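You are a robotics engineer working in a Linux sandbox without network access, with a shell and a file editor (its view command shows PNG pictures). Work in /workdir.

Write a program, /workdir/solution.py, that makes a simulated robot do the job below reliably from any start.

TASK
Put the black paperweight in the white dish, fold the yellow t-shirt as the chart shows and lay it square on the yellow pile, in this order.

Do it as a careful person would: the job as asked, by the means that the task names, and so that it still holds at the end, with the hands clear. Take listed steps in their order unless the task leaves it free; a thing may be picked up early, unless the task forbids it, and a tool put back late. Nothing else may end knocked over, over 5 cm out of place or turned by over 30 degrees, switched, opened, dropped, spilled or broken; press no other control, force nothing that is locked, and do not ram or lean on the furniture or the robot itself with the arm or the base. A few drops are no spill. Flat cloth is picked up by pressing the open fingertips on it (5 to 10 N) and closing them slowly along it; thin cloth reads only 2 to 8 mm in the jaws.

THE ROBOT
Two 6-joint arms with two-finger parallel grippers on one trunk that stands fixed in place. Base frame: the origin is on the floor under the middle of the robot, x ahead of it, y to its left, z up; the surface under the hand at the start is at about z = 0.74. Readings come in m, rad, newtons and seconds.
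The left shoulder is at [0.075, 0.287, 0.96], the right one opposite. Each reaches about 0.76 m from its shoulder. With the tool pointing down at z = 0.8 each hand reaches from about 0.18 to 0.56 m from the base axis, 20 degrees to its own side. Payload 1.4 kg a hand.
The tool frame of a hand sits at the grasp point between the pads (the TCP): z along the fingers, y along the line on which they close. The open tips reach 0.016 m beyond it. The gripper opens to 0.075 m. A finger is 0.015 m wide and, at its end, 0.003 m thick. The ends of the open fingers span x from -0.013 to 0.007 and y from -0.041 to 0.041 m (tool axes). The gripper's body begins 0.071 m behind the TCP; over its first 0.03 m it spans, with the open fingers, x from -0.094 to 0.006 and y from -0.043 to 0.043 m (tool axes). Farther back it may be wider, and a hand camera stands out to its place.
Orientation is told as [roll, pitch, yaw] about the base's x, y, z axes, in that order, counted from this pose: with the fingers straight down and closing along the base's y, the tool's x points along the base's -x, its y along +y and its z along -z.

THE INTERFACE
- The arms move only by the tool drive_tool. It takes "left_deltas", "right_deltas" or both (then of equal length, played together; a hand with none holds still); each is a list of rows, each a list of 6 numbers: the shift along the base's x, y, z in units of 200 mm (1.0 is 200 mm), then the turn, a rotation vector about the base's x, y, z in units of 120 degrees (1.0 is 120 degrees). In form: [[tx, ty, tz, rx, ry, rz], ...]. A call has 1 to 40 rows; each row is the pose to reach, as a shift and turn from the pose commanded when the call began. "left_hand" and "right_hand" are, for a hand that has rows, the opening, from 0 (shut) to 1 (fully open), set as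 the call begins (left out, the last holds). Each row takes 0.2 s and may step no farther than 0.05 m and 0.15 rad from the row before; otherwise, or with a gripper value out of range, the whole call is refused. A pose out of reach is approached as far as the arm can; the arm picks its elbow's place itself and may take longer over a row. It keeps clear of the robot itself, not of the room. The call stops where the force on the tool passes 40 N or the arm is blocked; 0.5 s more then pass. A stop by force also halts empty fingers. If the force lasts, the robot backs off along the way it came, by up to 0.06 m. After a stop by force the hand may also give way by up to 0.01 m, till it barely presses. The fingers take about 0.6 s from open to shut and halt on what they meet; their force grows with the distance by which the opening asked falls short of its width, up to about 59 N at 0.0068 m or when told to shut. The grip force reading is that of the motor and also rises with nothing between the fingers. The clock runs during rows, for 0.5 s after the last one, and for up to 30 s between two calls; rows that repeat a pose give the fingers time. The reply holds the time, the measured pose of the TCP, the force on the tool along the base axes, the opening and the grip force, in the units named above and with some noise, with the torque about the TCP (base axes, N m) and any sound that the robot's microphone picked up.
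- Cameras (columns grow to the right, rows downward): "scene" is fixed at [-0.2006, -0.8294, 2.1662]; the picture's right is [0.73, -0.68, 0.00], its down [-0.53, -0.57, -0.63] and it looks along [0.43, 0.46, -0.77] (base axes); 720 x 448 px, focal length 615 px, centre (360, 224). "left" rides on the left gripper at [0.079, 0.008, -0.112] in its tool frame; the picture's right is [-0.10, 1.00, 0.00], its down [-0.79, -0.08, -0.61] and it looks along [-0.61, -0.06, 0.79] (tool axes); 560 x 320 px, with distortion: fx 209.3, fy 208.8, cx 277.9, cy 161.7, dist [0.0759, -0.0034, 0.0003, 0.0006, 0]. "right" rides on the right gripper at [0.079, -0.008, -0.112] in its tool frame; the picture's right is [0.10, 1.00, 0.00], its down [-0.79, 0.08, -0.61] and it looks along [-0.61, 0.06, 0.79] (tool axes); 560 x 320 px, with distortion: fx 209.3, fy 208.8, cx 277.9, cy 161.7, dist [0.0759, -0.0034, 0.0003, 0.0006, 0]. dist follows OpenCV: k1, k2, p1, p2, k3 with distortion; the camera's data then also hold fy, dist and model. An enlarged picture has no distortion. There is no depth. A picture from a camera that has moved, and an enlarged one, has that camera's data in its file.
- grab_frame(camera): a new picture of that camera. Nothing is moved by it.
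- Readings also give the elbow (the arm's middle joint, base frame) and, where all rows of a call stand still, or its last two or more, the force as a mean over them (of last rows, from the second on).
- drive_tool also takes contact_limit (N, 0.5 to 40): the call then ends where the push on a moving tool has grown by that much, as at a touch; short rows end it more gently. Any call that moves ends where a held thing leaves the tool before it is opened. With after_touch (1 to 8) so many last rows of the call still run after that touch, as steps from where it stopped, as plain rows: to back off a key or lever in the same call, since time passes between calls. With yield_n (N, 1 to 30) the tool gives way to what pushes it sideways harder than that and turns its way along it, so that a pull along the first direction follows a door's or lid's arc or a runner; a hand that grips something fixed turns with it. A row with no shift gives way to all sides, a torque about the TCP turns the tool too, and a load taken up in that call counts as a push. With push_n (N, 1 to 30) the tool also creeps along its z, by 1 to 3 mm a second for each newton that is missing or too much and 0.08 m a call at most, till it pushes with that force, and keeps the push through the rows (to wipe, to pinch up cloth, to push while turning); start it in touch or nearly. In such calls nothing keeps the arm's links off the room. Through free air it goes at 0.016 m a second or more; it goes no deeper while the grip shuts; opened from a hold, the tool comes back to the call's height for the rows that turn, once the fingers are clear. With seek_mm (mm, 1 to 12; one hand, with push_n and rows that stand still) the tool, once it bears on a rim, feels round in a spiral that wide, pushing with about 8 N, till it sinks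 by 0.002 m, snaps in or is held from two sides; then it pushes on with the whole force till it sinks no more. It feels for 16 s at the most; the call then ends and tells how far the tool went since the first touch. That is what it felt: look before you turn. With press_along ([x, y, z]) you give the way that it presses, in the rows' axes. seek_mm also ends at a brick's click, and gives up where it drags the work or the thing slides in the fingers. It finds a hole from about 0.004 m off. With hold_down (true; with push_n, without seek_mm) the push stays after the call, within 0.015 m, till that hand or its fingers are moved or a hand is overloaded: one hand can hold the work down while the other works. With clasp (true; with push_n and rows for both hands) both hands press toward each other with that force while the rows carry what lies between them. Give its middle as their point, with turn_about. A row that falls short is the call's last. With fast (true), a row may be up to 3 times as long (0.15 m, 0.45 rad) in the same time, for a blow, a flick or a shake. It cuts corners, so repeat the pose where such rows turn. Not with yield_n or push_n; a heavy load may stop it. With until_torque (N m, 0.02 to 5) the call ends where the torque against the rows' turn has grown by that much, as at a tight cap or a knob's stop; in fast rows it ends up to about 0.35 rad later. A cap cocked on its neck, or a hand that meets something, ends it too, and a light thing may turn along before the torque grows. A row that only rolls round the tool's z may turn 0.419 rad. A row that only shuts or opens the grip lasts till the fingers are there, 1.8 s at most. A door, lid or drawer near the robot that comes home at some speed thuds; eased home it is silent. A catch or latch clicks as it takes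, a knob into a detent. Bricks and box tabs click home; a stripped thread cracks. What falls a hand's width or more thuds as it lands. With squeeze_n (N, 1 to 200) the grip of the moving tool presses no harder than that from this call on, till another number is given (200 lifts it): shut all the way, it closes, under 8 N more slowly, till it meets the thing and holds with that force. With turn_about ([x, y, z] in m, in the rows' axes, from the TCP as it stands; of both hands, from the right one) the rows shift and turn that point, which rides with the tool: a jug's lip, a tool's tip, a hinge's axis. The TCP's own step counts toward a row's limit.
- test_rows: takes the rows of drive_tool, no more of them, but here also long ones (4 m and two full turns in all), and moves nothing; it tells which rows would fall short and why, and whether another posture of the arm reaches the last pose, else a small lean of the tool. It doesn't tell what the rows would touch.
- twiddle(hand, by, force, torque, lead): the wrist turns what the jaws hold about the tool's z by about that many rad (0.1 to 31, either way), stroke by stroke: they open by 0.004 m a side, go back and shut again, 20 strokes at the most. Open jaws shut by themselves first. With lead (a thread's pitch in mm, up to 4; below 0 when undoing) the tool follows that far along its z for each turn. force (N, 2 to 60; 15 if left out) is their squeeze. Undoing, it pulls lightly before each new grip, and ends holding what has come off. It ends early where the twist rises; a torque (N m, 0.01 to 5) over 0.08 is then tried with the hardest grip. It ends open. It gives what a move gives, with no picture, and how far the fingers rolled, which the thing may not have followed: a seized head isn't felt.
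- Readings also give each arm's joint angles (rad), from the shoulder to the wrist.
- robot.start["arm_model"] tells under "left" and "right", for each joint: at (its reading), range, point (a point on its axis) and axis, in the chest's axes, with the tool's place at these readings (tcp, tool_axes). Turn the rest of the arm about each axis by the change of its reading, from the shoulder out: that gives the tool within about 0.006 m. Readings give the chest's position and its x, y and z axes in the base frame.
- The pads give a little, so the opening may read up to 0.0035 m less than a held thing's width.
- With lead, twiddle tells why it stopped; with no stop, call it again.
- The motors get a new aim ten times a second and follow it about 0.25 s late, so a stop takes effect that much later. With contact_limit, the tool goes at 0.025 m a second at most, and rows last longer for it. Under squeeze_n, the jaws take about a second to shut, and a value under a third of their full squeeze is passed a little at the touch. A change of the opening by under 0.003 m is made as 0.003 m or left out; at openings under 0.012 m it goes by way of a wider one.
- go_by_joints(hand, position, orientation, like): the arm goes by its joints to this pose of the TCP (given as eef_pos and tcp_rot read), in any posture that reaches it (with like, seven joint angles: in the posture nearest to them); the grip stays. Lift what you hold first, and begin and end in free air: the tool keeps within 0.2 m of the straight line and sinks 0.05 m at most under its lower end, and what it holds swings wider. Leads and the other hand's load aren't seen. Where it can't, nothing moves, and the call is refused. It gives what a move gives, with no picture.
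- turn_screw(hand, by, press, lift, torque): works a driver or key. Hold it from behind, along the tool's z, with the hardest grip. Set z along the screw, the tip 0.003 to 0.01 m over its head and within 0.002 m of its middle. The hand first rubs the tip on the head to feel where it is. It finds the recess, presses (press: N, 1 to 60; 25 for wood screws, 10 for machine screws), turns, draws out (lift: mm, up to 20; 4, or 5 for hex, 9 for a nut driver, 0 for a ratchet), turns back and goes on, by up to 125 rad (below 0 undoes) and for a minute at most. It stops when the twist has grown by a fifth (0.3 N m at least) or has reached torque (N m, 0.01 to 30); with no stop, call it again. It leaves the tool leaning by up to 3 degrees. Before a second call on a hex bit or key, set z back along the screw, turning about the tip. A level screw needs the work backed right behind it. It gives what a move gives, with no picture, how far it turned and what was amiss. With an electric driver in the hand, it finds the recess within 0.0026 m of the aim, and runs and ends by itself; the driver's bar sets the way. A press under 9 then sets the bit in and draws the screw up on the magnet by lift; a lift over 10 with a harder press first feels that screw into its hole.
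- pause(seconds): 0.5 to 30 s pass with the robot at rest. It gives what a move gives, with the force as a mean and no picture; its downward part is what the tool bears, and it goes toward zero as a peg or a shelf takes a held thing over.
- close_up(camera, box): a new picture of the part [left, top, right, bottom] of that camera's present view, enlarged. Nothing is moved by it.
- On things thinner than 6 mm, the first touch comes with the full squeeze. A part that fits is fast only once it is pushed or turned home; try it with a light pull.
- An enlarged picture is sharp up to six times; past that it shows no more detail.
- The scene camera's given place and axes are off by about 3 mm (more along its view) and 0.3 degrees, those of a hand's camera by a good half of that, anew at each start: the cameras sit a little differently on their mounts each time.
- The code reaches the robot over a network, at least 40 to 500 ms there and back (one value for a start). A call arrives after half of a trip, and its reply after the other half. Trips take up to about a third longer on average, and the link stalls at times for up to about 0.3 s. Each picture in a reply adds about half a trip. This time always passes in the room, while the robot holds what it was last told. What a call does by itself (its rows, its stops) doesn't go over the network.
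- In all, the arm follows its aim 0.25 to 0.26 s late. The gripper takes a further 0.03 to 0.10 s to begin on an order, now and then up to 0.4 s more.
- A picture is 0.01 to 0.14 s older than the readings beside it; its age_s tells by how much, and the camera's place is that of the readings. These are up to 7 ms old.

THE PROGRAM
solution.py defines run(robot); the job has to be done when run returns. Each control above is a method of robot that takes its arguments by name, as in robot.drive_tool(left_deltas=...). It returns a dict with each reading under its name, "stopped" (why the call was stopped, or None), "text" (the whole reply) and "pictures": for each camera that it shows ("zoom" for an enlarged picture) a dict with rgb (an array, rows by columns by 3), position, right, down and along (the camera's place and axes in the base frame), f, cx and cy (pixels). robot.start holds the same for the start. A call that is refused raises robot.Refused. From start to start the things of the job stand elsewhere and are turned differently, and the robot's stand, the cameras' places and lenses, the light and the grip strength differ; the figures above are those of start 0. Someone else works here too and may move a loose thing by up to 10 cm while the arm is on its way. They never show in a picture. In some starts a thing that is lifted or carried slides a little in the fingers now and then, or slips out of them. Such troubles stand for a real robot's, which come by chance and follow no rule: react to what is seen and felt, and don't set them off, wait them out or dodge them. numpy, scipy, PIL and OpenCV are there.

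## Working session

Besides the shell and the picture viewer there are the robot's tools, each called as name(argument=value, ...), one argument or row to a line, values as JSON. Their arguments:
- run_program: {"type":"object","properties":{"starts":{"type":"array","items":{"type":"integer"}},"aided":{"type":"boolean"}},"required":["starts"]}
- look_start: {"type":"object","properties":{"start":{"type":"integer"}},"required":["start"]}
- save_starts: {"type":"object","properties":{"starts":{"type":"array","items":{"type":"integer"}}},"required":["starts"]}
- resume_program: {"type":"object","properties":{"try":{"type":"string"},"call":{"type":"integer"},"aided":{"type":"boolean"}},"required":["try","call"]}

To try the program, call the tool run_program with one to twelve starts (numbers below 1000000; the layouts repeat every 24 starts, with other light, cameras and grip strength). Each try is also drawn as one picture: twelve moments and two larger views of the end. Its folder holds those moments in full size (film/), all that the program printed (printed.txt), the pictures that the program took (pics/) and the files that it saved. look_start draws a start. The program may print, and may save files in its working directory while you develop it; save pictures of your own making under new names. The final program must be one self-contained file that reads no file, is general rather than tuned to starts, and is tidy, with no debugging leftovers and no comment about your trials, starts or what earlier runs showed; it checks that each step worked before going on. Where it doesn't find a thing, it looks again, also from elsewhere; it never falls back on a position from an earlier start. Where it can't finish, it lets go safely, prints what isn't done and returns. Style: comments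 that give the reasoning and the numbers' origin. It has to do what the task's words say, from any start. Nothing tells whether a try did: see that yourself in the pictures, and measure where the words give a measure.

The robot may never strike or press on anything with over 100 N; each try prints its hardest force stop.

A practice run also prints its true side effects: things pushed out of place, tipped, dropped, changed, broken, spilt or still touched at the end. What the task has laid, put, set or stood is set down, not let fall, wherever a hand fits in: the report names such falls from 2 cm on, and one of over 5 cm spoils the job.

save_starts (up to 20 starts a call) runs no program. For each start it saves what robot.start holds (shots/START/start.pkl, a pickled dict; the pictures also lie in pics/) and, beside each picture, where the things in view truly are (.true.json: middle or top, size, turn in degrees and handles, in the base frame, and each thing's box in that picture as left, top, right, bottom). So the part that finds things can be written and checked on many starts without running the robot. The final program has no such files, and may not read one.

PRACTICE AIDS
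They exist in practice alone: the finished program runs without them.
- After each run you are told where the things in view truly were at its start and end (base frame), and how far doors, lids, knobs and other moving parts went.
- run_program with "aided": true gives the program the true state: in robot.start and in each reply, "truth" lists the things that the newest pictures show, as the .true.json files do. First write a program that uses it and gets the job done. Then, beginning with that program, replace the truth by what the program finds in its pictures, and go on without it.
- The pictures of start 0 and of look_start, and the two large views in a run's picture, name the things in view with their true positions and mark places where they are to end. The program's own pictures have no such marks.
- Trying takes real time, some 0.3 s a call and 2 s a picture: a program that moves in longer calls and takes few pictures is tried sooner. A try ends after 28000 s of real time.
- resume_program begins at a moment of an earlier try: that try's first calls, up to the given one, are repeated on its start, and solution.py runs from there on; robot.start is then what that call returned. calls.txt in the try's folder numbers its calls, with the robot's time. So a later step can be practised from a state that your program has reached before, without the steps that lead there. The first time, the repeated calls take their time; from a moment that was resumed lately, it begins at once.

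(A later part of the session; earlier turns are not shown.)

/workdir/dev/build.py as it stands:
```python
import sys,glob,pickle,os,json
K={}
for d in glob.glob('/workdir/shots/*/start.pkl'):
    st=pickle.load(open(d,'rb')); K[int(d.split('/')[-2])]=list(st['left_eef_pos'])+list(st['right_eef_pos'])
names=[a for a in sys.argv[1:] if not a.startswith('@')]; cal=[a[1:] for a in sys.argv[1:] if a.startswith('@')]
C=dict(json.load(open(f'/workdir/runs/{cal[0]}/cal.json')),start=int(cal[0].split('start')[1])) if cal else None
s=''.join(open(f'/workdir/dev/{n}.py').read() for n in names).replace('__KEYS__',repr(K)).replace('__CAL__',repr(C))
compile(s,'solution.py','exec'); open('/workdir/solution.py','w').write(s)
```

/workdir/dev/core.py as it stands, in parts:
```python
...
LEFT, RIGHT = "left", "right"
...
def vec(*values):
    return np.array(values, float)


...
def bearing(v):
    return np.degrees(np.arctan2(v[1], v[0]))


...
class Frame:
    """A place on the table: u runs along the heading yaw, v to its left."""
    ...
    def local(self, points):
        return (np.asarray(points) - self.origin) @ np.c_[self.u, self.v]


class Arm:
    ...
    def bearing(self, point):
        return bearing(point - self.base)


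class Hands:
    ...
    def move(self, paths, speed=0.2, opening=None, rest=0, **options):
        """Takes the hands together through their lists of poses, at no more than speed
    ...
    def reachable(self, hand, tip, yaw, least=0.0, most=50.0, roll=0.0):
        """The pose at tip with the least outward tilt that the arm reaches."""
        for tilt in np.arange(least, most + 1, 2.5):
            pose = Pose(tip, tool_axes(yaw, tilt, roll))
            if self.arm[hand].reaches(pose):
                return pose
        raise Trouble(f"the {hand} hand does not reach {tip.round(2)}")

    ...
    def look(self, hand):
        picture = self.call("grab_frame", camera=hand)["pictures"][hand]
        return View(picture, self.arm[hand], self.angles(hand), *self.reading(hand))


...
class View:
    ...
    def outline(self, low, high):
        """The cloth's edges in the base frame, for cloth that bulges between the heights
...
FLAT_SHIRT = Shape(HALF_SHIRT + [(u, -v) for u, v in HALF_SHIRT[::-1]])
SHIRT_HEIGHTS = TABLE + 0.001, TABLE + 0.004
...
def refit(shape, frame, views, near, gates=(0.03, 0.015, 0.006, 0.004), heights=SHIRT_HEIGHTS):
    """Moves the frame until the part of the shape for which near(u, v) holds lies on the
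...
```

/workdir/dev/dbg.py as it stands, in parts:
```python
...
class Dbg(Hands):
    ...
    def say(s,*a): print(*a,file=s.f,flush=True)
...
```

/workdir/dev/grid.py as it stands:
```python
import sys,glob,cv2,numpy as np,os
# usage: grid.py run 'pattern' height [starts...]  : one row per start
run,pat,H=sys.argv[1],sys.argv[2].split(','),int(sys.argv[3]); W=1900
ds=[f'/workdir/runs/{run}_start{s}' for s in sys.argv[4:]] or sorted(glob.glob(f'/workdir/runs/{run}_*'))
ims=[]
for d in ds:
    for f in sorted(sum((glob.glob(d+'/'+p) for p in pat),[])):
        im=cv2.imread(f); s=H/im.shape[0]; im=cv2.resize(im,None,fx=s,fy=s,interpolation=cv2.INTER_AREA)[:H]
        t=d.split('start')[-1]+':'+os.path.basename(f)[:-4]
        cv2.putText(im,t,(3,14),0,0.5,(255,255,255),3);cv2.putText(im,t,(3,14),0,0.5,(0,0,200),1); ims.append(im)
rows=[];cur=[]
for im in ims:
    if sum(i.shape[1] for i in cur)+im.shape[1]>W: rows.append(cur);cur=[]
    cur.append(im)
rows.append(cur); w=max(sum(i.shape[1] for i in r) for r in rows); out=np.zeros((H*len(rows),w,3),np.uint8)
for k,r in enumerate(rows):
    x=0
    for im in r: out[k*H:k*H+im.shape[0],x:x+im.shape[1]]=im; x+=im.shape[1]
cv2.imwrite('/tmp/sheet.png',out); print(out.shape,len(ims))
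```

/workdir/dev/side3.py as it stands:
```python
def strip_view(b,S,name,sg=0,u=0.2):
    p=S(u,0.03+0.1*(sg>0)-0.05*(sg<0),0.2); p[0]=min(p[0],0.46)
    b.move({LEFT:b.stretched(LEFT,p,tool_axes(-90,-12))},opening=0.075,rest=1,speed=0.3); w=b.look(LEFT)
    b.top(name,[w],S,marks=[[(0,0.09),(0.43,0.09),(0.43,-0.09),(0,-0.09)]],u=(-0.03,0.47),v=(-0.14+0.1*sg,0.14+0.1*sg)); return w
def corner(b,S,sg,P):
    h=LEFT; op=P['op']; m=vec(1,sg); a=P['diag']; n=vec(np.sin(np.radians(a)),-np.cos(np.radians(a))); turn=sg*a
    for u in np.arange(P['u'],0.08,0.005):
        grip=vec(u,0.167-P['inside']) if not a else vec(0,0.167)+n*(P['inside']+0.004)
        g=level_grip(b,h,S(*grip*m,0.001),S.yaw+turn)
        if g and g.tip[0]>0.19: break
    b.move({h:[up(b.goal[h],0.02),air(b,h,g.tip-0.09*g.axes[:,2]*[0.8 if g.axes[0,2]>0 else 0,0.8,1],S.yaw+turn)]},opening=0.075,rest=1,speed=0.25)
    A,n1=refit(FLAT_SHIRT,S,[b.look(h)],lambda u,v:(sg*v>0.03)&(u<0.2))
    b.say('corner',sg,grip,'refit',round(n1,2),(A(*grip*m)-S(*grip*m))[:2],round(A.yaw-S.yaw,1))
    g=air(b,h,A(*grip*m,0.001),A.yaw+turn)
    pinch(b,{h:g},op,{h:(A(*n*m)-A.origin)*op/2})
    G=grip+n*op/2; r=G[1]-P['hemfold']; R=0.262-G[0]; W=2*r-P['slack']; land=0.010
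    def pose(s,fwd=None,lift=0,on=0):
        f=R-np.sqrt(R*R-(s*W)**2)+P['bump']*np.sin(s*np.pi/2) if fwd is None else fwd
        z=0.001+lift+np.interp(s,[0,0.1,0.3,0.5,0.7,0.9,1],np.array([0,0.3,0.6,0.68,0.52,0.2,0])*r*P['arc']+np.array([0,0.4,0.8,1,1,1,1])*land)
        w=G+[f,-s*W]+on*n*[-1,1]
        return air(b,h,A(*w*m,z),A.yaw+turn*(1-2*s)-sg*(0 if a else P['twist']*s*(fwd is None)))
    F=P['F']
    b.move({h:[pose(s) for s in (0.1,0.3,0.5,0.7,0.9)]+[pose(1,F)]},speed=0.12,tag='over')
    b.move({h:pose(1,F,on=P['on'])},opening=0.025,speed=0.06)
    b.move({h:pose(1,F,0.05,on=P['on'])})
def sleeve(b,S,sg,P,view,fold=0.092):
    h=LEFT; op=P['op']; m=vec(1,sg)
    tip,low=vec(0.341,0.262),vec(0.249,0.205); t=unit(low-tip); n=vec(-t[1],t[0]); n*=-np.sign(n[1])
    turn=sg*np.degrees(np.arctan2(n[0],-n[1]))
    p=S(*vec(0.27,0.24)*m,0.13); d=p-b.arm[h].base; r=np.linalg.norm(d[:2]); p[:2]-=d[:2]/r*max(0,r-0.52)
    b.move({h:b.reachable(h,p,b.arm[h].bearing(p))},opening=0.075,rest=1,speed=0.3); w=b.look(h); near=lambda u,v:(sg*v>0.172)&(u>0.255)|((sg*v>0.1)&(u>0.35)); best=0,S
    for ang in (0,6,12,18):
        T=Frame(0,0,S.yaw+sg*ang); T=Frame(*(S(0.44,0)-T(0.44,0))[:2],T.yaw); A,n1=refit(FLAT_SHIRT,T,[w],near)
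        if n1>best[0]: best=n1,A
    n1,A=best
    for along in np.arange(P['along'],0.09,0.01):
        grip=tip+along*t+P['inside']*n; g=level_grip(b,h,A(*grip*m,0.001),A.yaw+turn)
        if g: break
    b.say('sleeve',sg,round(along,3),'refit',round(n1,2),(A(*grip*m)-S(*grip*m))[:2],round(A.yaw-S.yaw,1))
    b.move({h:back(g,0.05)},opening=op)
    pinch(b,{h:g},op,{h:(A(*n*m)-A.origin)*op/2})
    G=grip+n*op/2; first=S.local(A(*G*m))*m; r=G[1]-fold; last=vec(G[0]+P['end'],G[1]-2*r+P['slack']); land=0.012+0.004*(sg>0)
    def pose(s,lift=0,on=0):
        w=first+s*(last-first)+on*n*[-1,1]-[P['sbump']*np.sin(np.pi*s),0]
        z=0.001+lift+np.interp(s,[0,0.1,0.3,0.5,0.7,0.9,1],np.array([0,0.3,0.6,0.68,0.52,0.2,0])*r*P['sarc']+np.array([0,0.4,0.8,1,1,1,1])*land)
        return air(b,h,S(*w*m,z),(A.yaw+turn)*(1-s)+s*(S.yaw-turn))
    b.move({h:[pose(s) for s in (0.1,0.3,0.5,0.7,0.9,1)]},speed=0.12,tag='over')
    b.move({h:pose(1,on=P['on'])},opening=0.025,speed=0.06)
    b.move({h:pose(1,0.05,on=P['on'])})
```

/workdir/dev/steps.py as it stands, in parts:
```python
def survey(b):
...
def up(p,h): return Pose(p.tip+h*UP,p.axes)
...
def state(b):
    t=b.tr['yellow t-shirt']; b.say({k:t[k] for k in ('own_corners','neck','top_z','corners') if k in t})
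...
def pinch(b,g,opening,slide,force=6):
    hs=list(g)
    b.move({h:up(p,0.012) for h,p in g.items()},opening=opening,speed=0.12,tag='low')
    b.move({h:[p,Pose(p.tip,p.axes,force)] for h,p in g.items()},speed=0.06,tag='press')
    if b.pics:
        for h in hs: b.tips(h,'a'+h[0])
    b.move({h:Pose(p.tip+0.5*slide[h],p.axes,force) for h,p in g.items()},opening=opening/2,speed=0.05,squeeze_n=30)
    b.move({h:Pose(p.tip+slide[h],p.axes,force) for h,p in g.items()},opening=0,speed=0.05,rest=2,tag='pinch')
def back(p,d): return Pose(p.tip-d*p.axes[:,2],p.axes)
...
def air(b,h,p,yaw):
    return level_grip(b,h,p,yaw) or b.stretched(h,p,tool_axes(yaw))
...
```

```bash
cd /workdir; python3 dev/grid.py 024 '*_a.png,*_b.png' 410 3 6 27 30 4 10 9 24; for s in 3 6 27 30 4 10 9 24; do echo $s $(grep -hE "refit|pinch|!!" runs/024_start$s/log.txt | sed -E 's/.*refit//; s/.*o=/o=/' | cut -c1-100); done
```

```text
(1640, 1840, 3) 32
3 0.96 [-0.0023 -0.0001] 0.5 o=3.4 0.95 [-0.0358 0.0053] -8.3 o=3.6 0.81 [0.0022 0.0195] 3.7 o=1.9 0.83 [-0.0103 0.0288] 1.3 o=3.5
6 1.0 [-0.0019 0.0014] 0.5 o=1.7 0.95 [-0.0188 0.0025] -5.8 o=3.1 0.88 [0.0019 0.0025] 2.0 o=2.8 0.77 [-0.0038 0.0092] 0.4 o=3.6
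27 0.85 [-0.0008 -0.0004] 0.6 o=3.4 1.0 [-0.0303 0.0098] -9.4 o=3.4 0.65 [ 0.0025 -0.0006] 2.1 o=2.0 0.88 [-0.0303 0.0016] 11.9 o=3.7
30 0.64 [-0.0006 -0.0012] 0.4 !![17] left hand out of reach, approached as far as the arm can: row 2 (row 2: the arm would meet o=1.7 1.0 [-0.0109 -0.0036] -1.3 o=2.8 0.83 [0.0044 0.0018] 2.8 o=2.8 0.84 [-0.0103 0.014 ] 2.0 o=3.6
4 0.72 [-0.0035 0.0012] 0.4 o=1.5 0.91 [-0.0232 -0.0002] -5.9 o=3.4 0.86 [-0.0003 0.0176] 0.3 o=1.9 0.92 [-0.0165 0.0156] 4.4 o=2.8
10 1.0 [-0.0023 -0.004 ] 0.5 o=2.1 0.98 [-0.0529 0.0029] -12.4 !![30] stopped in row 1 (left hand): the force on the tool passed its limit at 42 N (the readings o=2.4 1.0 [0.0072 0.0092] 0.3 o=1.4 0.84 [0.0022 0.0089] 0.9 o=3.8
9 1.0 [-0.0013 0.0023] 0.3 o=1.9 0.91 [-0.0381 0.0144] -12.8 o=2.7 1.0 [ 0.0046 -0.0009] 1.3 o=3.6 0.75 [-0.0127 -0.009 ] 7.6 o=2.4
24 1.0 [-0.0018 0.0003] 0.4 o=2.4 0.93 [-0.0322 -0.0044] -5.2 o=2.4 0.95 [-0.004 0.0017] -0.8 !![40] left hand out of reach, approached as far as the arm can: row 4 (row 4: the arm would meet o=3.1 0.76 [ 0. -0.0022] 0.9 o=1.7
```

View /tmp/sheet.png

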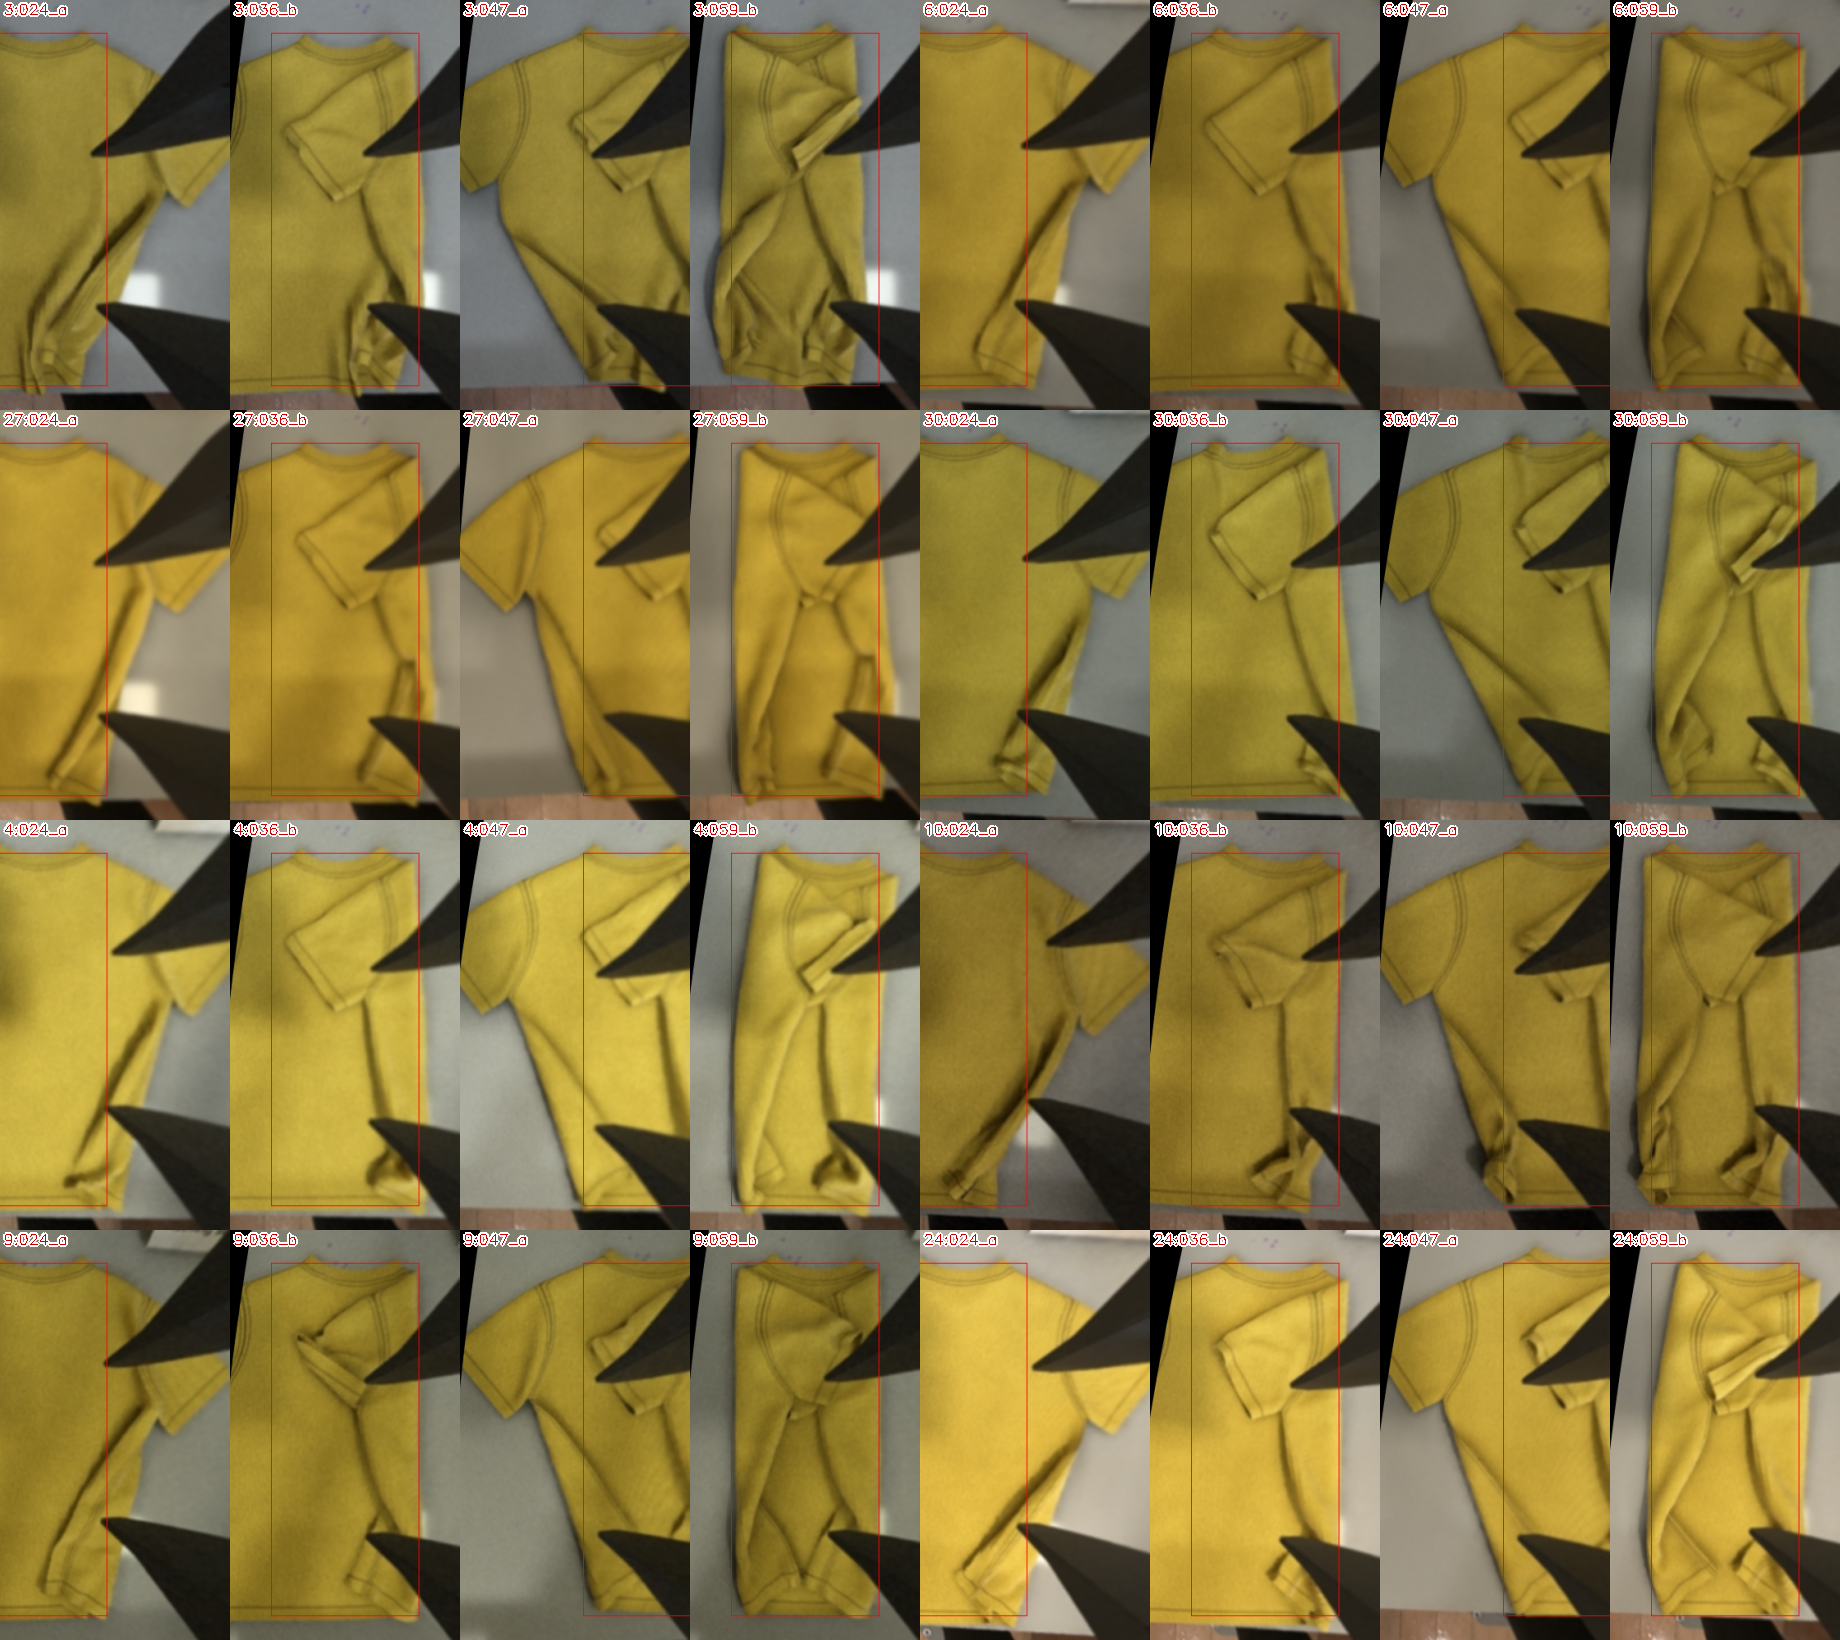

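```bash
cd /workdir && grep -B3 -A1 '!!' runs/024_start10/log.txt | cut -c1-260; grep '!!' runs/024_start{30,24}/log.txt | cut -c1-240; python3 - <<'E'
s=open('dev/side3.py').read()
s='''def find_part(S,view,near,sg,angles,reach=0.14):
    points,normals,_=view.outline(*SHIRT_HEIGHTS); w=near(*FLAT_SHIRT.points.T); mp,mn=FLAT_SHIRT.points[w],FLAT_SHIRT.normals[w]; c=mp.mean(0); home=S(*c)[:2]; cands=[]
    for a in angles:
        F=Frame(0,0,S.yaw+sg*a); ax=np.array([F.u[:2],F.v[:2]]); seen,known=np.nonzero(normals[:,:2]@(mn[::2]@ax).T>0.97)
        pl=points[seen,:2]-(mp[::2][known]-c)@ax-home; e=np.arange(-reach,reach,0.006)
        votes,xs,ys=np.histogram2d(*pl.T,bins=(e,e)); votes=cv2.GaussianBlur(votes,(0,0),1); i,j=np.unravel_index(votes.argmax(),votes.shape)
        T=Frame(*(home+[xs[i]+0.003,ys[j]+0.003]-c@ax),F.yaw); cands.append(refit(FLAT_SHIRT,T,[view],near,gates=(0.012,0.006,0.004)))
    return max(cands,key=lambda c:c[1])
'''+s
a=s.index("    p=S(*vec(0.27,0.24)"); z=s.index("    for along in")
s=s[:a]+'''    p=S(*vec(0.25,0.22)*m,0.14); d=p-b.arm[h].base; r=np.linalg.norm(d[:2]); p[:2]-=d[:2]/r*max(0,r-0.5)
    b.move({h:[up(b.goal[h],0.03),b.reachable(h,p,b.arm[h].bearing(p))]},opening=0.075,rest=1,speed=0.3)
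    A,n1=find_part(S,b.look(h),lambda u,v:(sg*v>0.19),sg,range(-10,60,7))
'''+s[z:]
s=s.replace("    b.move({h:back(g,0.05)},opening=op)","    b.move({h:[back(g,0.1),back(g,0.04)]},opening=op)")
s=s.replace("for u in np.arange(P['u'],0.08,0.005)","for u in np.arange(P['u'],0.3,0.005)")
s=s.replace("        f=R-np.sqrt(R*R-(s*W)**2)+P['bump']*np.sin(s*np.pi/2) if fwd is None else fwd","        f=(R-np.sqrt(R*R-(s*W)**2)+P['bump']*np.sin(s*np.pi/2) if P['circle'] else P['bump']*np.sin(s*np.pi)+s*P['F']) if fwd is None else fwd")
s+='''def corner_last(b,S,sg,P):
    h=LEFT; op=P['op']; m=vec(1,sg); n=vec(0,-1)
    p=S(0.07,sg*0.14,0.12); p[0]=max(p[0],0.28); b.move({h:[up(b.goal[h],0.03),air(b,h,p,S.yaw)]},opening=0.075,rest=1,speed=0.3)
    A,n1=find_part(S,b.look(h),lambda u,v:(sg*v>0.11)&(u<0.06),-sg,range(-10,50,7)); grip=vec(0.02,0.167-P['inside'])
    b.say('corner',sg,'refit',round(n1,2),(A(*grip*m)-S(*grip*m))[:2],round(A.yaw-S.yaw,1))
    g=air(b,h,A(*grip*m,0.001),A.yaw); b.move({h:up(g,0.05)},opening=op)
    pinch(b,{h:g},op,{h:(A(*n*m)-A.origin)*op/2})
    first=S.local(A(*(grip+n*op/2)*m))*m
    pose=lambda u,v,z,k=1: air(b,h,S(u,sg*v,z),A.yaw+k*(S.yaw-A.yaw))
    b.move({h:[pose(first[0]-0.02,first[1],0.025,0.3),pose(0.03,0.125,0.05,0.7),pose(0.02,0.09,0.058),pose(0.015,0.06,0.035),pose(0.01,0.047,0.012)]},speed=0.12)
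    b.move({h:pose(0.01,0.005,0.011)},opening=0.025,speed=0.06); b.move({h:pose(0.01,0.005,0.06)})
'''
open('dev/side3.py','w').write(s)
E
cat > dev/e16.py <<'E'

def run(robot):
    b=Dbg(robot); b.pics=False
    P=dict(op=0.03,along=0.02,inside=0.016,slack=0.005,arc=0.9,sarc=0.9,on=0.04,end=0.0,sbump=0,u=0.02,diag=0,hemfold=0.09,bump=0.0,F=0,twist=0,circle=0,last=0)
    P.update({3:dict(u=0.09),6:dict(u=0.13),27:dict(u=0.17,bump=-0.025),30:dict(u=0.09,sbump=-0.03),25:dict(last=1,sbump=-0.025),9:dict(last=1,end=0.02),
       26:dict(circle=1,F=0.02,bump=0.01,sbump=-0.04,end=0.015),35:dict(u=0.13,bump=-0.02,arc=0.6)}.get(b.start,{}))
    S=survey(b); b.move({RIGHT:[b.reachable(RIGHT,vec(0.3,-0.45,0.95),-20)]},speed=0.3)
    for sg in (-1,1):
        if P['last']: sleeve(b,S,sg,P,None); strip_view(b,S,'a',sg); corner_last(b,S,sg,P)
        else: corner(b,S,sg,P); strip_view(b,S,'a',sg); sleeve(b,S,sg,P,None)
        w=strip_view(b,S,'b'); state(b)
        if sg<0: S,n=refit(FLAT_SHIRT,S,[w],lambda u,v:v>-0.04); b.say('S',S.origin,S.yaw,n)
E
sed -i 's/tool_axes(-90,-12))},opening=0.075,rest=1,speed=0.3); w=b.look(LEFT)/tool_axes(-90,-20))},opening=0.075,rest=1,speed=0.3); w=b.look(LEFT)/; s/p=S(u,0.03+0.1\*(sg>0)-0.05\*(sg<0),0.2)/p=S(u,0.0+0.1*sg,0.2)/' dev/side3.py
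python3 dev/build.py core dbg steps side3 e16
```

```text
sleeve -1 0.02 refit 0.98 [-0.0529  0.0029] -12.4
[28] low      t=42 w=127 l [ 0.508 -0.149  0.757] e=[ 0 -3 -1] 1d F=[-3  3  1] o=29.7
[29] press    t=44 w=152 l [ 0.508 -0.15   0.752] e=[ 0 -4  6] 1d F=[-3  3  9] o=29.7
   !![30] stopped in row 1 (left hand): the force on the tool passed its limit at 42 N (the readings are from after the stop); the commanded pose is now the measured one
[31] pinch    t=47 w=240 l [ 0.518 -0.141  0.754] e=[ 0 -6  8] 2d F=[ 0 -2 11] o=2.4
runs/024_start30/log.txt:   !![17] left hand out of reach, approached as far as the arm can: row 2 (row 2: the arm would meet the robot's body; short by 0.004 m and 0.0 rad)
runs/024_start24/log.txt:   !![40] left hand out of reach, approached as far as the arm can: row 4 (row 4: the arm would meet the robot's body; short by 0.004 m and 0.017 rad)
```

run_program(
  starts=[3,6,27,30,25,9,26,35],
  aided=true,
)

```text
start 3: the program ran to its end; ended at 110 s after 59 calls; force stops 0; side effects: none; picture: runs/025_start3/film.png
truly, at the start (base frame, m): black paperweight middle [0.343, -0.277, 0.794], turned -95.0 degrees; tee dish top [0.623, -0.18, 0.744], turned -86.0 degrees; yellow t-shirt middle [0.441, 0.171, 0.742], its own corners (two of the hem, then the upper outer ends) [[0.206, 0.01, 0.742], [0.214, 0.342, 0.742], [0.562, 0.42, 0.743], [0.55, -0.084, 0.743]], the middle of its top edge [0.644, 0.166, 0.742], 100% lying open; folded yellow t-shirt middle [0.36, -0.282, 0.771], turned -94.0 degrees; folded yellow t-shirt middle [0.359, -0.282, 0.75], turned -96.0 degrees; white dish middle [0.623, -0.18, 0.748], turned -86.0 degrees; folding chart middle [0.8, -0.22, 0.873], turned -90.0 degrees
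truly, at the end (base frame, m): black paperweight middle [0.343, -0.277, 0.794], turned -95.0 degrees; tee dish top [0.623, -0.18, 0.744], turned -86.0 degrees; yellow t-shirt middle [0.429, 0.164, 0.75], its own corners (two of the hem, then the upper outer ends) [[0.209, 0.143, 0.757], [0.277, 0.255, 0.749], [0.552, 0.107, 0.774], [0.536, 0.206, 0.754]], the middle of its top edge [0.622, 0.191, 0.742], 45% lying open; folded yellow t-shirt middle [0.36, -0.282, 0.771], turned -94.0 degrees; folded yellow t-shirt middle [0.359, -0.282, 0.75], turned -96.0 degrees; tote lid middle [0.495, -0.725, 0.886], turned 180.0 degrees; storage tote middle [0.495, -0.725, 0.737], turned 180.0 degrees; white dish middle [0.623, -0.18, 0.748], turned -86.0 degrees

start 6: the program ran to its end; ended at 113 s after 59 calls; force stops 0; side effects: none; picture: runs/025_start6/film.png
truly, at the start (base frame, m): black paperweight middle [0.339, -0.265, 0.794], turned -93.0 degrees; tee dish top [0.595, -0.228, 0.744], turned -75.0 degrees; yellow t-shirt middle [0.451, 0.155, 0.742], its own corners (two of the hem, then the upper outer ends) [[0.226, -0.019, 0.742], [0.214, 0.313, 0.742], [0.557, 0.411, 0.743], [0.575, -0.093, 0.743]], the middle of its top edge [0.654, 0.162, 0.742], 100% lying open; folded yellow t-shirt middle [0.357, -0.269, 0.771], turned -92.0 degrees; folded yellow t-shirt middle [0.355, -0.268, 0.75], turned -94.0 degrees; white dish middle [0.595, -0.228, 0.748], turned -75.0 degrees
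truly, at the end (base frame, m): black paperweight middle [0.339, -0.265, 0.794], turned -93.0 degrees; tee dish top [0.595, -0.228, 0.744], turned -75.0 degrees; yellow t-shirt middle [0.448, 0.148, 0.749], its own corners (two of the hem, then the upper outer ends) [[0.225, 0.092, 0.752], [0.254, 0.231, 0.768], [0.559, 0.074, 0.763], [0.562, 0.189, 0.752]], the middle of its top edge [0.64, 0.144, 0.742], 48% lying open; folded yellow t-shirt middle [0.357, -0.269, 0.771], turned -92.0 degrees; folded yellow t-shirt middle [0.355, -0.268, 0.75], turned -94.0 degrees; tote lid middle [0.495, -0.725, 0.886], turned 180.0 degrees; storage tote middle [0.495, -0.725, 0.737], turned 180.0 degrees; white dish middle [0.595, -0.228, 0.748], turned -75.0 degrees

start 27: the program ran to its end; ended at 105 s after 59 calls; force stops 0; side effects: none; picture: runs/025_start27/film.png
truly, at the start (base frame, m): black paperweight middle [0.343, -0.277, 0.794], turned -95.0 degrees; tee dish top [0.623, -0.18, 0.744], turned -86.0 degrees; yellow t-shirt middle [0.441, 0.171, 0.742], its own corners (two of the hem, then the upper outer ends) [[0.206, 0.01, 0.742], [0.214, 0.342, 0.742], [0.562, 0.42, 0.743], [0.55, -0.084, 0.743]], the middle of its top edge [0.644, 0.166, 0.742], 100% lying open; folded yellow t-shirt middle [0.36, -0.282, 0.771], turned -94.0 degrees; folded yellow t-shirt middle [0.359, -0.282, 0.75], turned -96.0 degrees; tote lid middle [0.495, -0.725, 0.886], turned 180.0 degrees; storage tote middle [0.495, -0.725, 0.737], turned 180.0 degrees
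truly, at the end (base frame, m): black paperweight middle [0.343, -0.277, 0.794], turned -95.0 degrees; tee dish top [0.623, -0.18, 0.744], turned -86.0 degrees; yellow t-shirt middle [0.431, 0.159, 0.75], its own corners (two of the hem, then the upper outer ends) [[0.215, 0.102, 0.758], [0.235, 0.273, 0.762], [0.526, 0.088, 0.764], [0.538, 0.186, 0.759]], the middle of its top edge [0.62, 0.142, 0.742], 45% lying open; folded yellow t-shirt middle [0.36, -0.282, 0.771], turned -94.0 degrees; folded yellow t-shirt middle [0.359, -0.282, 0.75], turned -96.0 degrees; tote lid middle [0.495, -0.725, 0.886], turned 180.0 degrees; storage tote middle [0.495, -0.725, 0.737], turned 180.0 degrees

start 30: the program ran to its end; ended at 102 s after 59 calls; force stops 0; side effects: none; picture: runs/025_start30/film.png
truly, at the start (base frame, m): black paperweight middle [0.339, -0.265, 0.794], turned -93.0 degrees; tee dish top [0.595, -0.228, 0.744], turned -75.0 degrees; yellow t-shirt middle [0.451, 0.155, 0.742], its own corners (two of the hem, then the upper outer ends) [[0.226, -0.019, 0.742], [0.214, 0.313, 0.742], [0.557, 0.411, 0.743], [0.575, -0.093, 0.743]], the middle of its top edge [0.654, 0.162, 0.742], 100% lying open; folded yellow t-shirt middle [0.357, -0.269, 0.771], turned -92.0 degrees; folded yellow t-shirt middle [0.355, -0.268, 0.75], turned -94.0 degrees; tote lid middle [0.495, -0.725, 0.886], turned 180.0 degrees; red paint tube middle [0.01, -0.823, 0.83], turned 83.0 degrees; storage tote middle [0.495, -0.725, 0.737], turned 180.0 degrees
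truly, at the end (base frame, m): black paperweight middle [0.339, -0.265, 0.794], turned -93.0 degrees; tee dish top [0.595, -0.228, 0.744], turned -75.0 degrees; yellow t-shirt middle [0.443, 0.155, 0.748], its own corners (two of the hem, then the upper outer ends) [[0.229, 0.118, 0.757], [0.256, 0.236, 0.765], [0.564, 0.093, 0.759], [0.549, 0.216, 0.756]], the middle of its top edge [0.633, 0.191, 0.742], 49% lying open; folded yellow t-shirt middle [0.357, -0.269, 0.771], turned -92.0 degrees; folded yellow t-shirt middle [0.355, -0.268, 0.75], turned -94.0 degrees; tote lid middle [0.495, -0.725, 0.886], turned 180.0 degrees; white dish middle [0.595, -0.228, 0.748], turned -75.0 degrees; storage tote middle [0.495, -0.725, 0.737], turned 180.0 degrees

start 25: the program ran to its end; ended at 99 s after 61 calls; force stops 0; side effects: none; picture: runs/025_start25/film.png
truly, at the start (base frame, m): black paperweight middle [0.3, -0.251, 0.794], turned -91.0 degrees; tee dish top [0.535, -0.192, 0.744], turned -72.0 degrees; yellow t-shirt middle [0.426, 0.14, 0.742], its own corners (two of the hem, then the upper outer ends) [[0.195, -0.027, 0.742], [0.195, 0.306, 0.742], [0.541, 0.392, 0.743], [0.541, -0.113, 0.743]], the middle of its top edge [0.629, 0.14, 0.742], 100% lying open; folded yellow t-shirt middle [0.318, -0.255, 0.771], turned -90.0 degrees; folded yellow t-shirt middle [0.316, -0.252, 0.75], turned -92.0 degrees; white dish middle [0.535, -0.192, 0.748], turned -72.0 degrees
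truly, at the end (base frame, m): black paperweight middle [0.3, -0.251, 0.794], turned -91.0 degrees; tee dish top [0.535, -0.192, 0.744], turned -72.0 degrees; yellow t-shirt middle [0.379, 0.133, 0.747], its own corners (two of the hem, then the upper outer ends) [[0.149, 0.102, 0.761], [0.192, 0.218, 0.746], [0.468, 0.08, 0.756], [0.46, 0.168, 0.752]], the middle of its top edge [0.576, 0.089, 0.742], 55% lying open; folded yellow t-shirt middle [0.318, -0.255, 0.771], turned -90.0 degrees; folded yellow t-shirt middle [0.316, -0.252, 0.75], turned -92.0 degrees; tote lid middle [0.445, -0.725, 0.886], turned 180.0 degrees; storage tote middle [0.445, -0.725, 0.737], turned 180.0 degrees; white dish middle [0.535, -0.192, 0.748], turned -72.0 degrees

start 9: the program ran to its end; ended at 101 s after 61 calls; force stops 0; side effects: none; picture: runs/025_start9/film.png
truly, at the start (base frame, m): black paperweight middle [0.338, -0.316, 0.794], turned -94.0 degrees; tee dish top [0.555, -0.308, 0.744], turned -91.0 degrees; yellow t-shirt middle [0.476, 0.14, 0.742], its own corners (two of the hem, then the upper outer ends) [[0.245, -0.027, 0.742], [0.245, 0.306, 0.742], [0.591, 0.392, 0.743], [0.591, -0.113, 0.743]], the middle of its top edge [0.679, 0.14, 0.742], 100% lying open; folded yellow t-shirt middle [0.355, -0.321, 0.771], turned -93.0 degrees; folded yellow t-shirt middle [0.354, -0.32, 0.75], turned -95.0 degrees; white dish middle [0.555, -0.308, 0.748], turned -91.0 degrees
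truly, at the end (base frame, m): black paperweight middle [0.338, -0.316, 0.794], turned -94.0 degrees; tee dish top [0.555, -0.308, 0.744], turned -91.0 degrees; yellow t-shirt middle [0.445, 0.107, 0.75], its own corners (two of the hem, then the upper outer ends) [[0.243, 0.096, 0.746], [0.216, 0.131, 0.754], [0.562, 0.224, 0.741], [0.552, 0.125, 0.756]], the middle of its top edge [0.638, 0.113, 0.743], 47% lying open; folded yellow t-shirt middle [0.355, -0.321, 0.771], turned -93.0 degrees; folded yellow t-shirt middle [0.354, -0.32, 0.75], turned -95.0 degrees; tote lid middle [0.495, -0.725, 0.886], turned 180.0 degrees; white dish middle [0.555, -0.308, 0.748], turned -91.0 degrees; storage tote middle [0.495, -0.725, 0.737], turned 180.0 degrees

start 26: the program ran to its end; ended at 99 s after 59 calls; force stops 0; side effects: none; picture: runs/025_start26/film.png
truly, at the start (base frame, m): black paperweight middle [0.296, -0.272, 0.794], turned -87.0 degrees; tee dish top [0.536, -0.19, 0.744], turned -103.0 degrees; yellow t-shirt middle [0.41, 0.156, 0.742], its own corners (two of the hem, then the upper outer ends) [[0.175, -0.005, 0.742], [0.183, 0.328, 0.742], [0.531, 0.405, 0.743], [0.519, -0.099, 0.743]], the middle of its top edge [0.613, 0.151, 0.742], 100% lying open; folded yellow t-shirt middle [0.314, -0.274, 0.771], turned -86.0 degrees; folded yellow t-shirt middle [0.315, -0.269, 0.75], turned -89.0 degrees; white dish middle [0.536, -0.19, 0.748], turned -103.0 degrees; folding chart middle [0.718, -0.233, 0.873], turned -87.0 degrees
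truly, at the end (base frame, m): black paperweight middle [0.296, -0.272, 0.794], turned -87.0 degrees; tee dish top [0.536, -0.19, 0.744], turned -103.0 degrees; yellow t-shirt middle [0.436, 0.148, 0.749], its own corners (two of the hem, then the upper outer ends) [[0.251, -0.013, 0.747], [0.227, 0.268, 0.754], [0.536, 0.086, 0.751], [0.531, 0.19, 0.758]], the middle of its top edge [0.612, 0.146, 0.742], 56% lying open; folded yellow t-shirt middle [0.314, -0.274, 0.771], turned -86.0 degrees; folded yellow t-shirt middle [0.315, -0.269, 0.75], turned -89.0 degrees; tote lid middle [0.445, -0.725, 0.886], turned 180.0 degrees; storage tote middle [0.445, -0.725, 0.737], turned 180.0 degrees; white dish middle [0.536, -0.19, 0.748], turned -103.0 degrees

start 35: the program ran to its end; ended at 100 s after 59 calls; force stops 0; side effects: none; picture: runs/025_start35/film.png
truly, at the start (base frame, m): black paperweight middle [0.298, -0.295, 0.794], turned -91.0 degrees; tee dish top [0.537, -0.248, 0.744], turned -86.0 degrees; yellow t-shirt middle [0.426, 0.14, 0.742], its own corners (two of the hem, then the upper outer ends) [[0.195, -0.027, 0.742], [0.195, 0.306, 0.742], [0.541, 0.392, 0.743], [0.541, -0.113, 0.743]], the middle of its top edge [0.629, 0.14, 0.742], 100% lying open; folded yellow t-shirt middle [0.316, -0.298, 0.771], turned -90.0 degrees; folded yellow t-shirt middle [0.314, -0.296, 0.75], turned -92.0 degrees; white dish middle [0.537, -0.248, 0.748], turned -86.0 degrees
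truly, at the end (base frame, m): black paperweight middle [0.298, -0.295, 0.794], turned -91.0 degrees; tee dish top [0.537, -0.248, 0.744], turned -86.0 degrees; yellow t-shirt middle [0.416, 0.135, 0.75], its own corners (two of the hem, then the upper outer ends) [[0.194, 0.126, 0.757], [0.216, 0.141, 0.754], [0.539, 0.061, 0.769], [0.533, 0.175, 0.754]], the middle of its top edge [0.603, 0.144, 0.742], 44% lying open; folded yellow t-shirt middle [0.316, -0.298, 0.771], turned -90.0 degrees; folded yellow t-shirt middle [0.314, -0.296, 0.75], turned -92.0 degrees; tote lid middle [0.445, -0.725, 0.886], turned 180.0 degrees; white dish middle [0.537, -0.248, 0.748], turned -86.0 degrees; storage tote middle [0.445, -0.725, 0.737], turned 180.0 degrees
```

```bash
cd /workdir; python3 dev/grid.py 025 '*_a.png,*_b.png' 410 3 6 27 30 25 9 26 35; for s in 3 6 27 30 25 9 26 35; do echo $s $(grep -hE "refit|pinch|!!" runs/025_start$s/log.txt | sed -E 's/.*refit//; s/.*o=/o=/' | cut -c1-100); done
```

```text
(1640, 1840, 3) 32
3 0.58 [0.0001 0.0004] 0.5 o=1.9 1.0 [-0.0636 0.0236] -14.5 o=1.8 0.67 [0.0033 0.022 ] 2.1 o=1.8 1.0 [-0.0689 -0.0086] 27.0 o=2.6
6 0.47 [0.0001 0.0004] 0.4 o=1.7 1.0 [-0.0629 0.0386] -20.9 o=3.4 0.43 [-0.0034 0.0308] 0.8 o=2.2 0.97 [-0.0574 -0.0268] 31.0 o=3.9
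27 0.36 [ 0.0001 -0.0008] 0.3 o=3.4 0.8 [-0.0848 0.0524] -25.5 o=3.7 0.33 [-0.0008 0.0101] 5.8 o=3.4 1.0 [-0.0982 -0.0375] 37.1 o=2.4
30 0.59 [ 0.0001 -0.0009] 0.5 o=3.6 1.0 [-0.0592 0.0225] -14.0 o=3.4 0.71 [0.0051 0.0094] 0.4 o=3.1 1.0 [-0.0702 -0.015 ] 22.8 o=3.9
25 0.84 [ 0.0115 -0.0171] -0.8 o=2.2 1.0 [ 0.0334 -0.0081] 10.6 !![30] left hand out of reach, approached as far as the arm can: row 4 (row 4: the arm would meet !![31] left hand out of reach, approached as far as the arm can: row 1 (row 1: the arm would meet !![32] left hand out of reach, approached as far as the arm can: row 1 (row 1: the arm would meet o=3.2 1.0 [-0.0029 0.0036] 1.2 o=2.9 0.98 [ 0.0101 -0.0568] -2.2 !![54] left hand out of reach, approached as far as the arm can: row 3 (row 3: the arm would meet !![55] left hand out of reach, approached as far as the arm can: row 1 (row 1: the arm would meet !![56] left hand out of reach, approached as far as the arm can: row 1 (row 1: the arm would meet o=1.9
9 0.89 [-0.0034 -0.0041] -3.3 o=2.4 0.64 [0.0027 0.0842] 0.1 !![30] left hand out of reach, approached as far as the arm can: row 3 (row 3: the arm would meet o=5.1 !![38] left hand out of reach, approached as far as the arm can: row 1 (row 1: joint 4 at its end 0.42 [ 0.0638 -0.114 ] -7.5 !![43] left hand out of reach, approached as far as the arm can: row 1 (row 1: the arm can't take o=2.7 1.0 [0.0639 0.0119] -14.3 o=2.0
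26 0.89 [-0.0306 -0.0011] 0.9 !![17] left hand out of reach, approached as far as the arm can: row 1 (row 1: the arm would meet o=0.0 !![20] left hand out of reach, approached as far as the arm can: row 1 (row 1: the arm would meet !![23] left hand out of reach, approached as far as the arm can: row 10 (row 10: joint 4 at its e !![25] left hand out of reach, approached as far as the arm can: row 1 (row 1: joint 4 at its end 0.79 [-0.0076 -0.0038] -1.3 o=3.4 0.56 [-0.0251 -0.0027] -1.0 !![39] left hand out of reach, approached as far as the arm can: row 3 (row 3: the arm would meet !![40] left hand out of reach, approached as far as the arm can: row 1 (row 1: the arm would meet !![41] left hand out of reach, approached as far as the arm can: row 1 (row 1: the arm would meet !![42] left hand out of reach, approached as far as the arm can: row 1 (row 1: the arm would meet o=0.0 !![43] left hand out of reach, approached as far as the arm can: row 1 (row 1: the arm would meet 1.0 [0.0181 0.0034] -3.3 o=2.3
35 0.46 [0.0001 0.0013] 0.4 o=2.3 0.95 [-0.0754 0.0219] -16.1 o=2.3 0.44 [-0.0011 0.0179] 1.1 o=2.3 1.0 [-0.057 0.0069] 16.2 o=2.7
```

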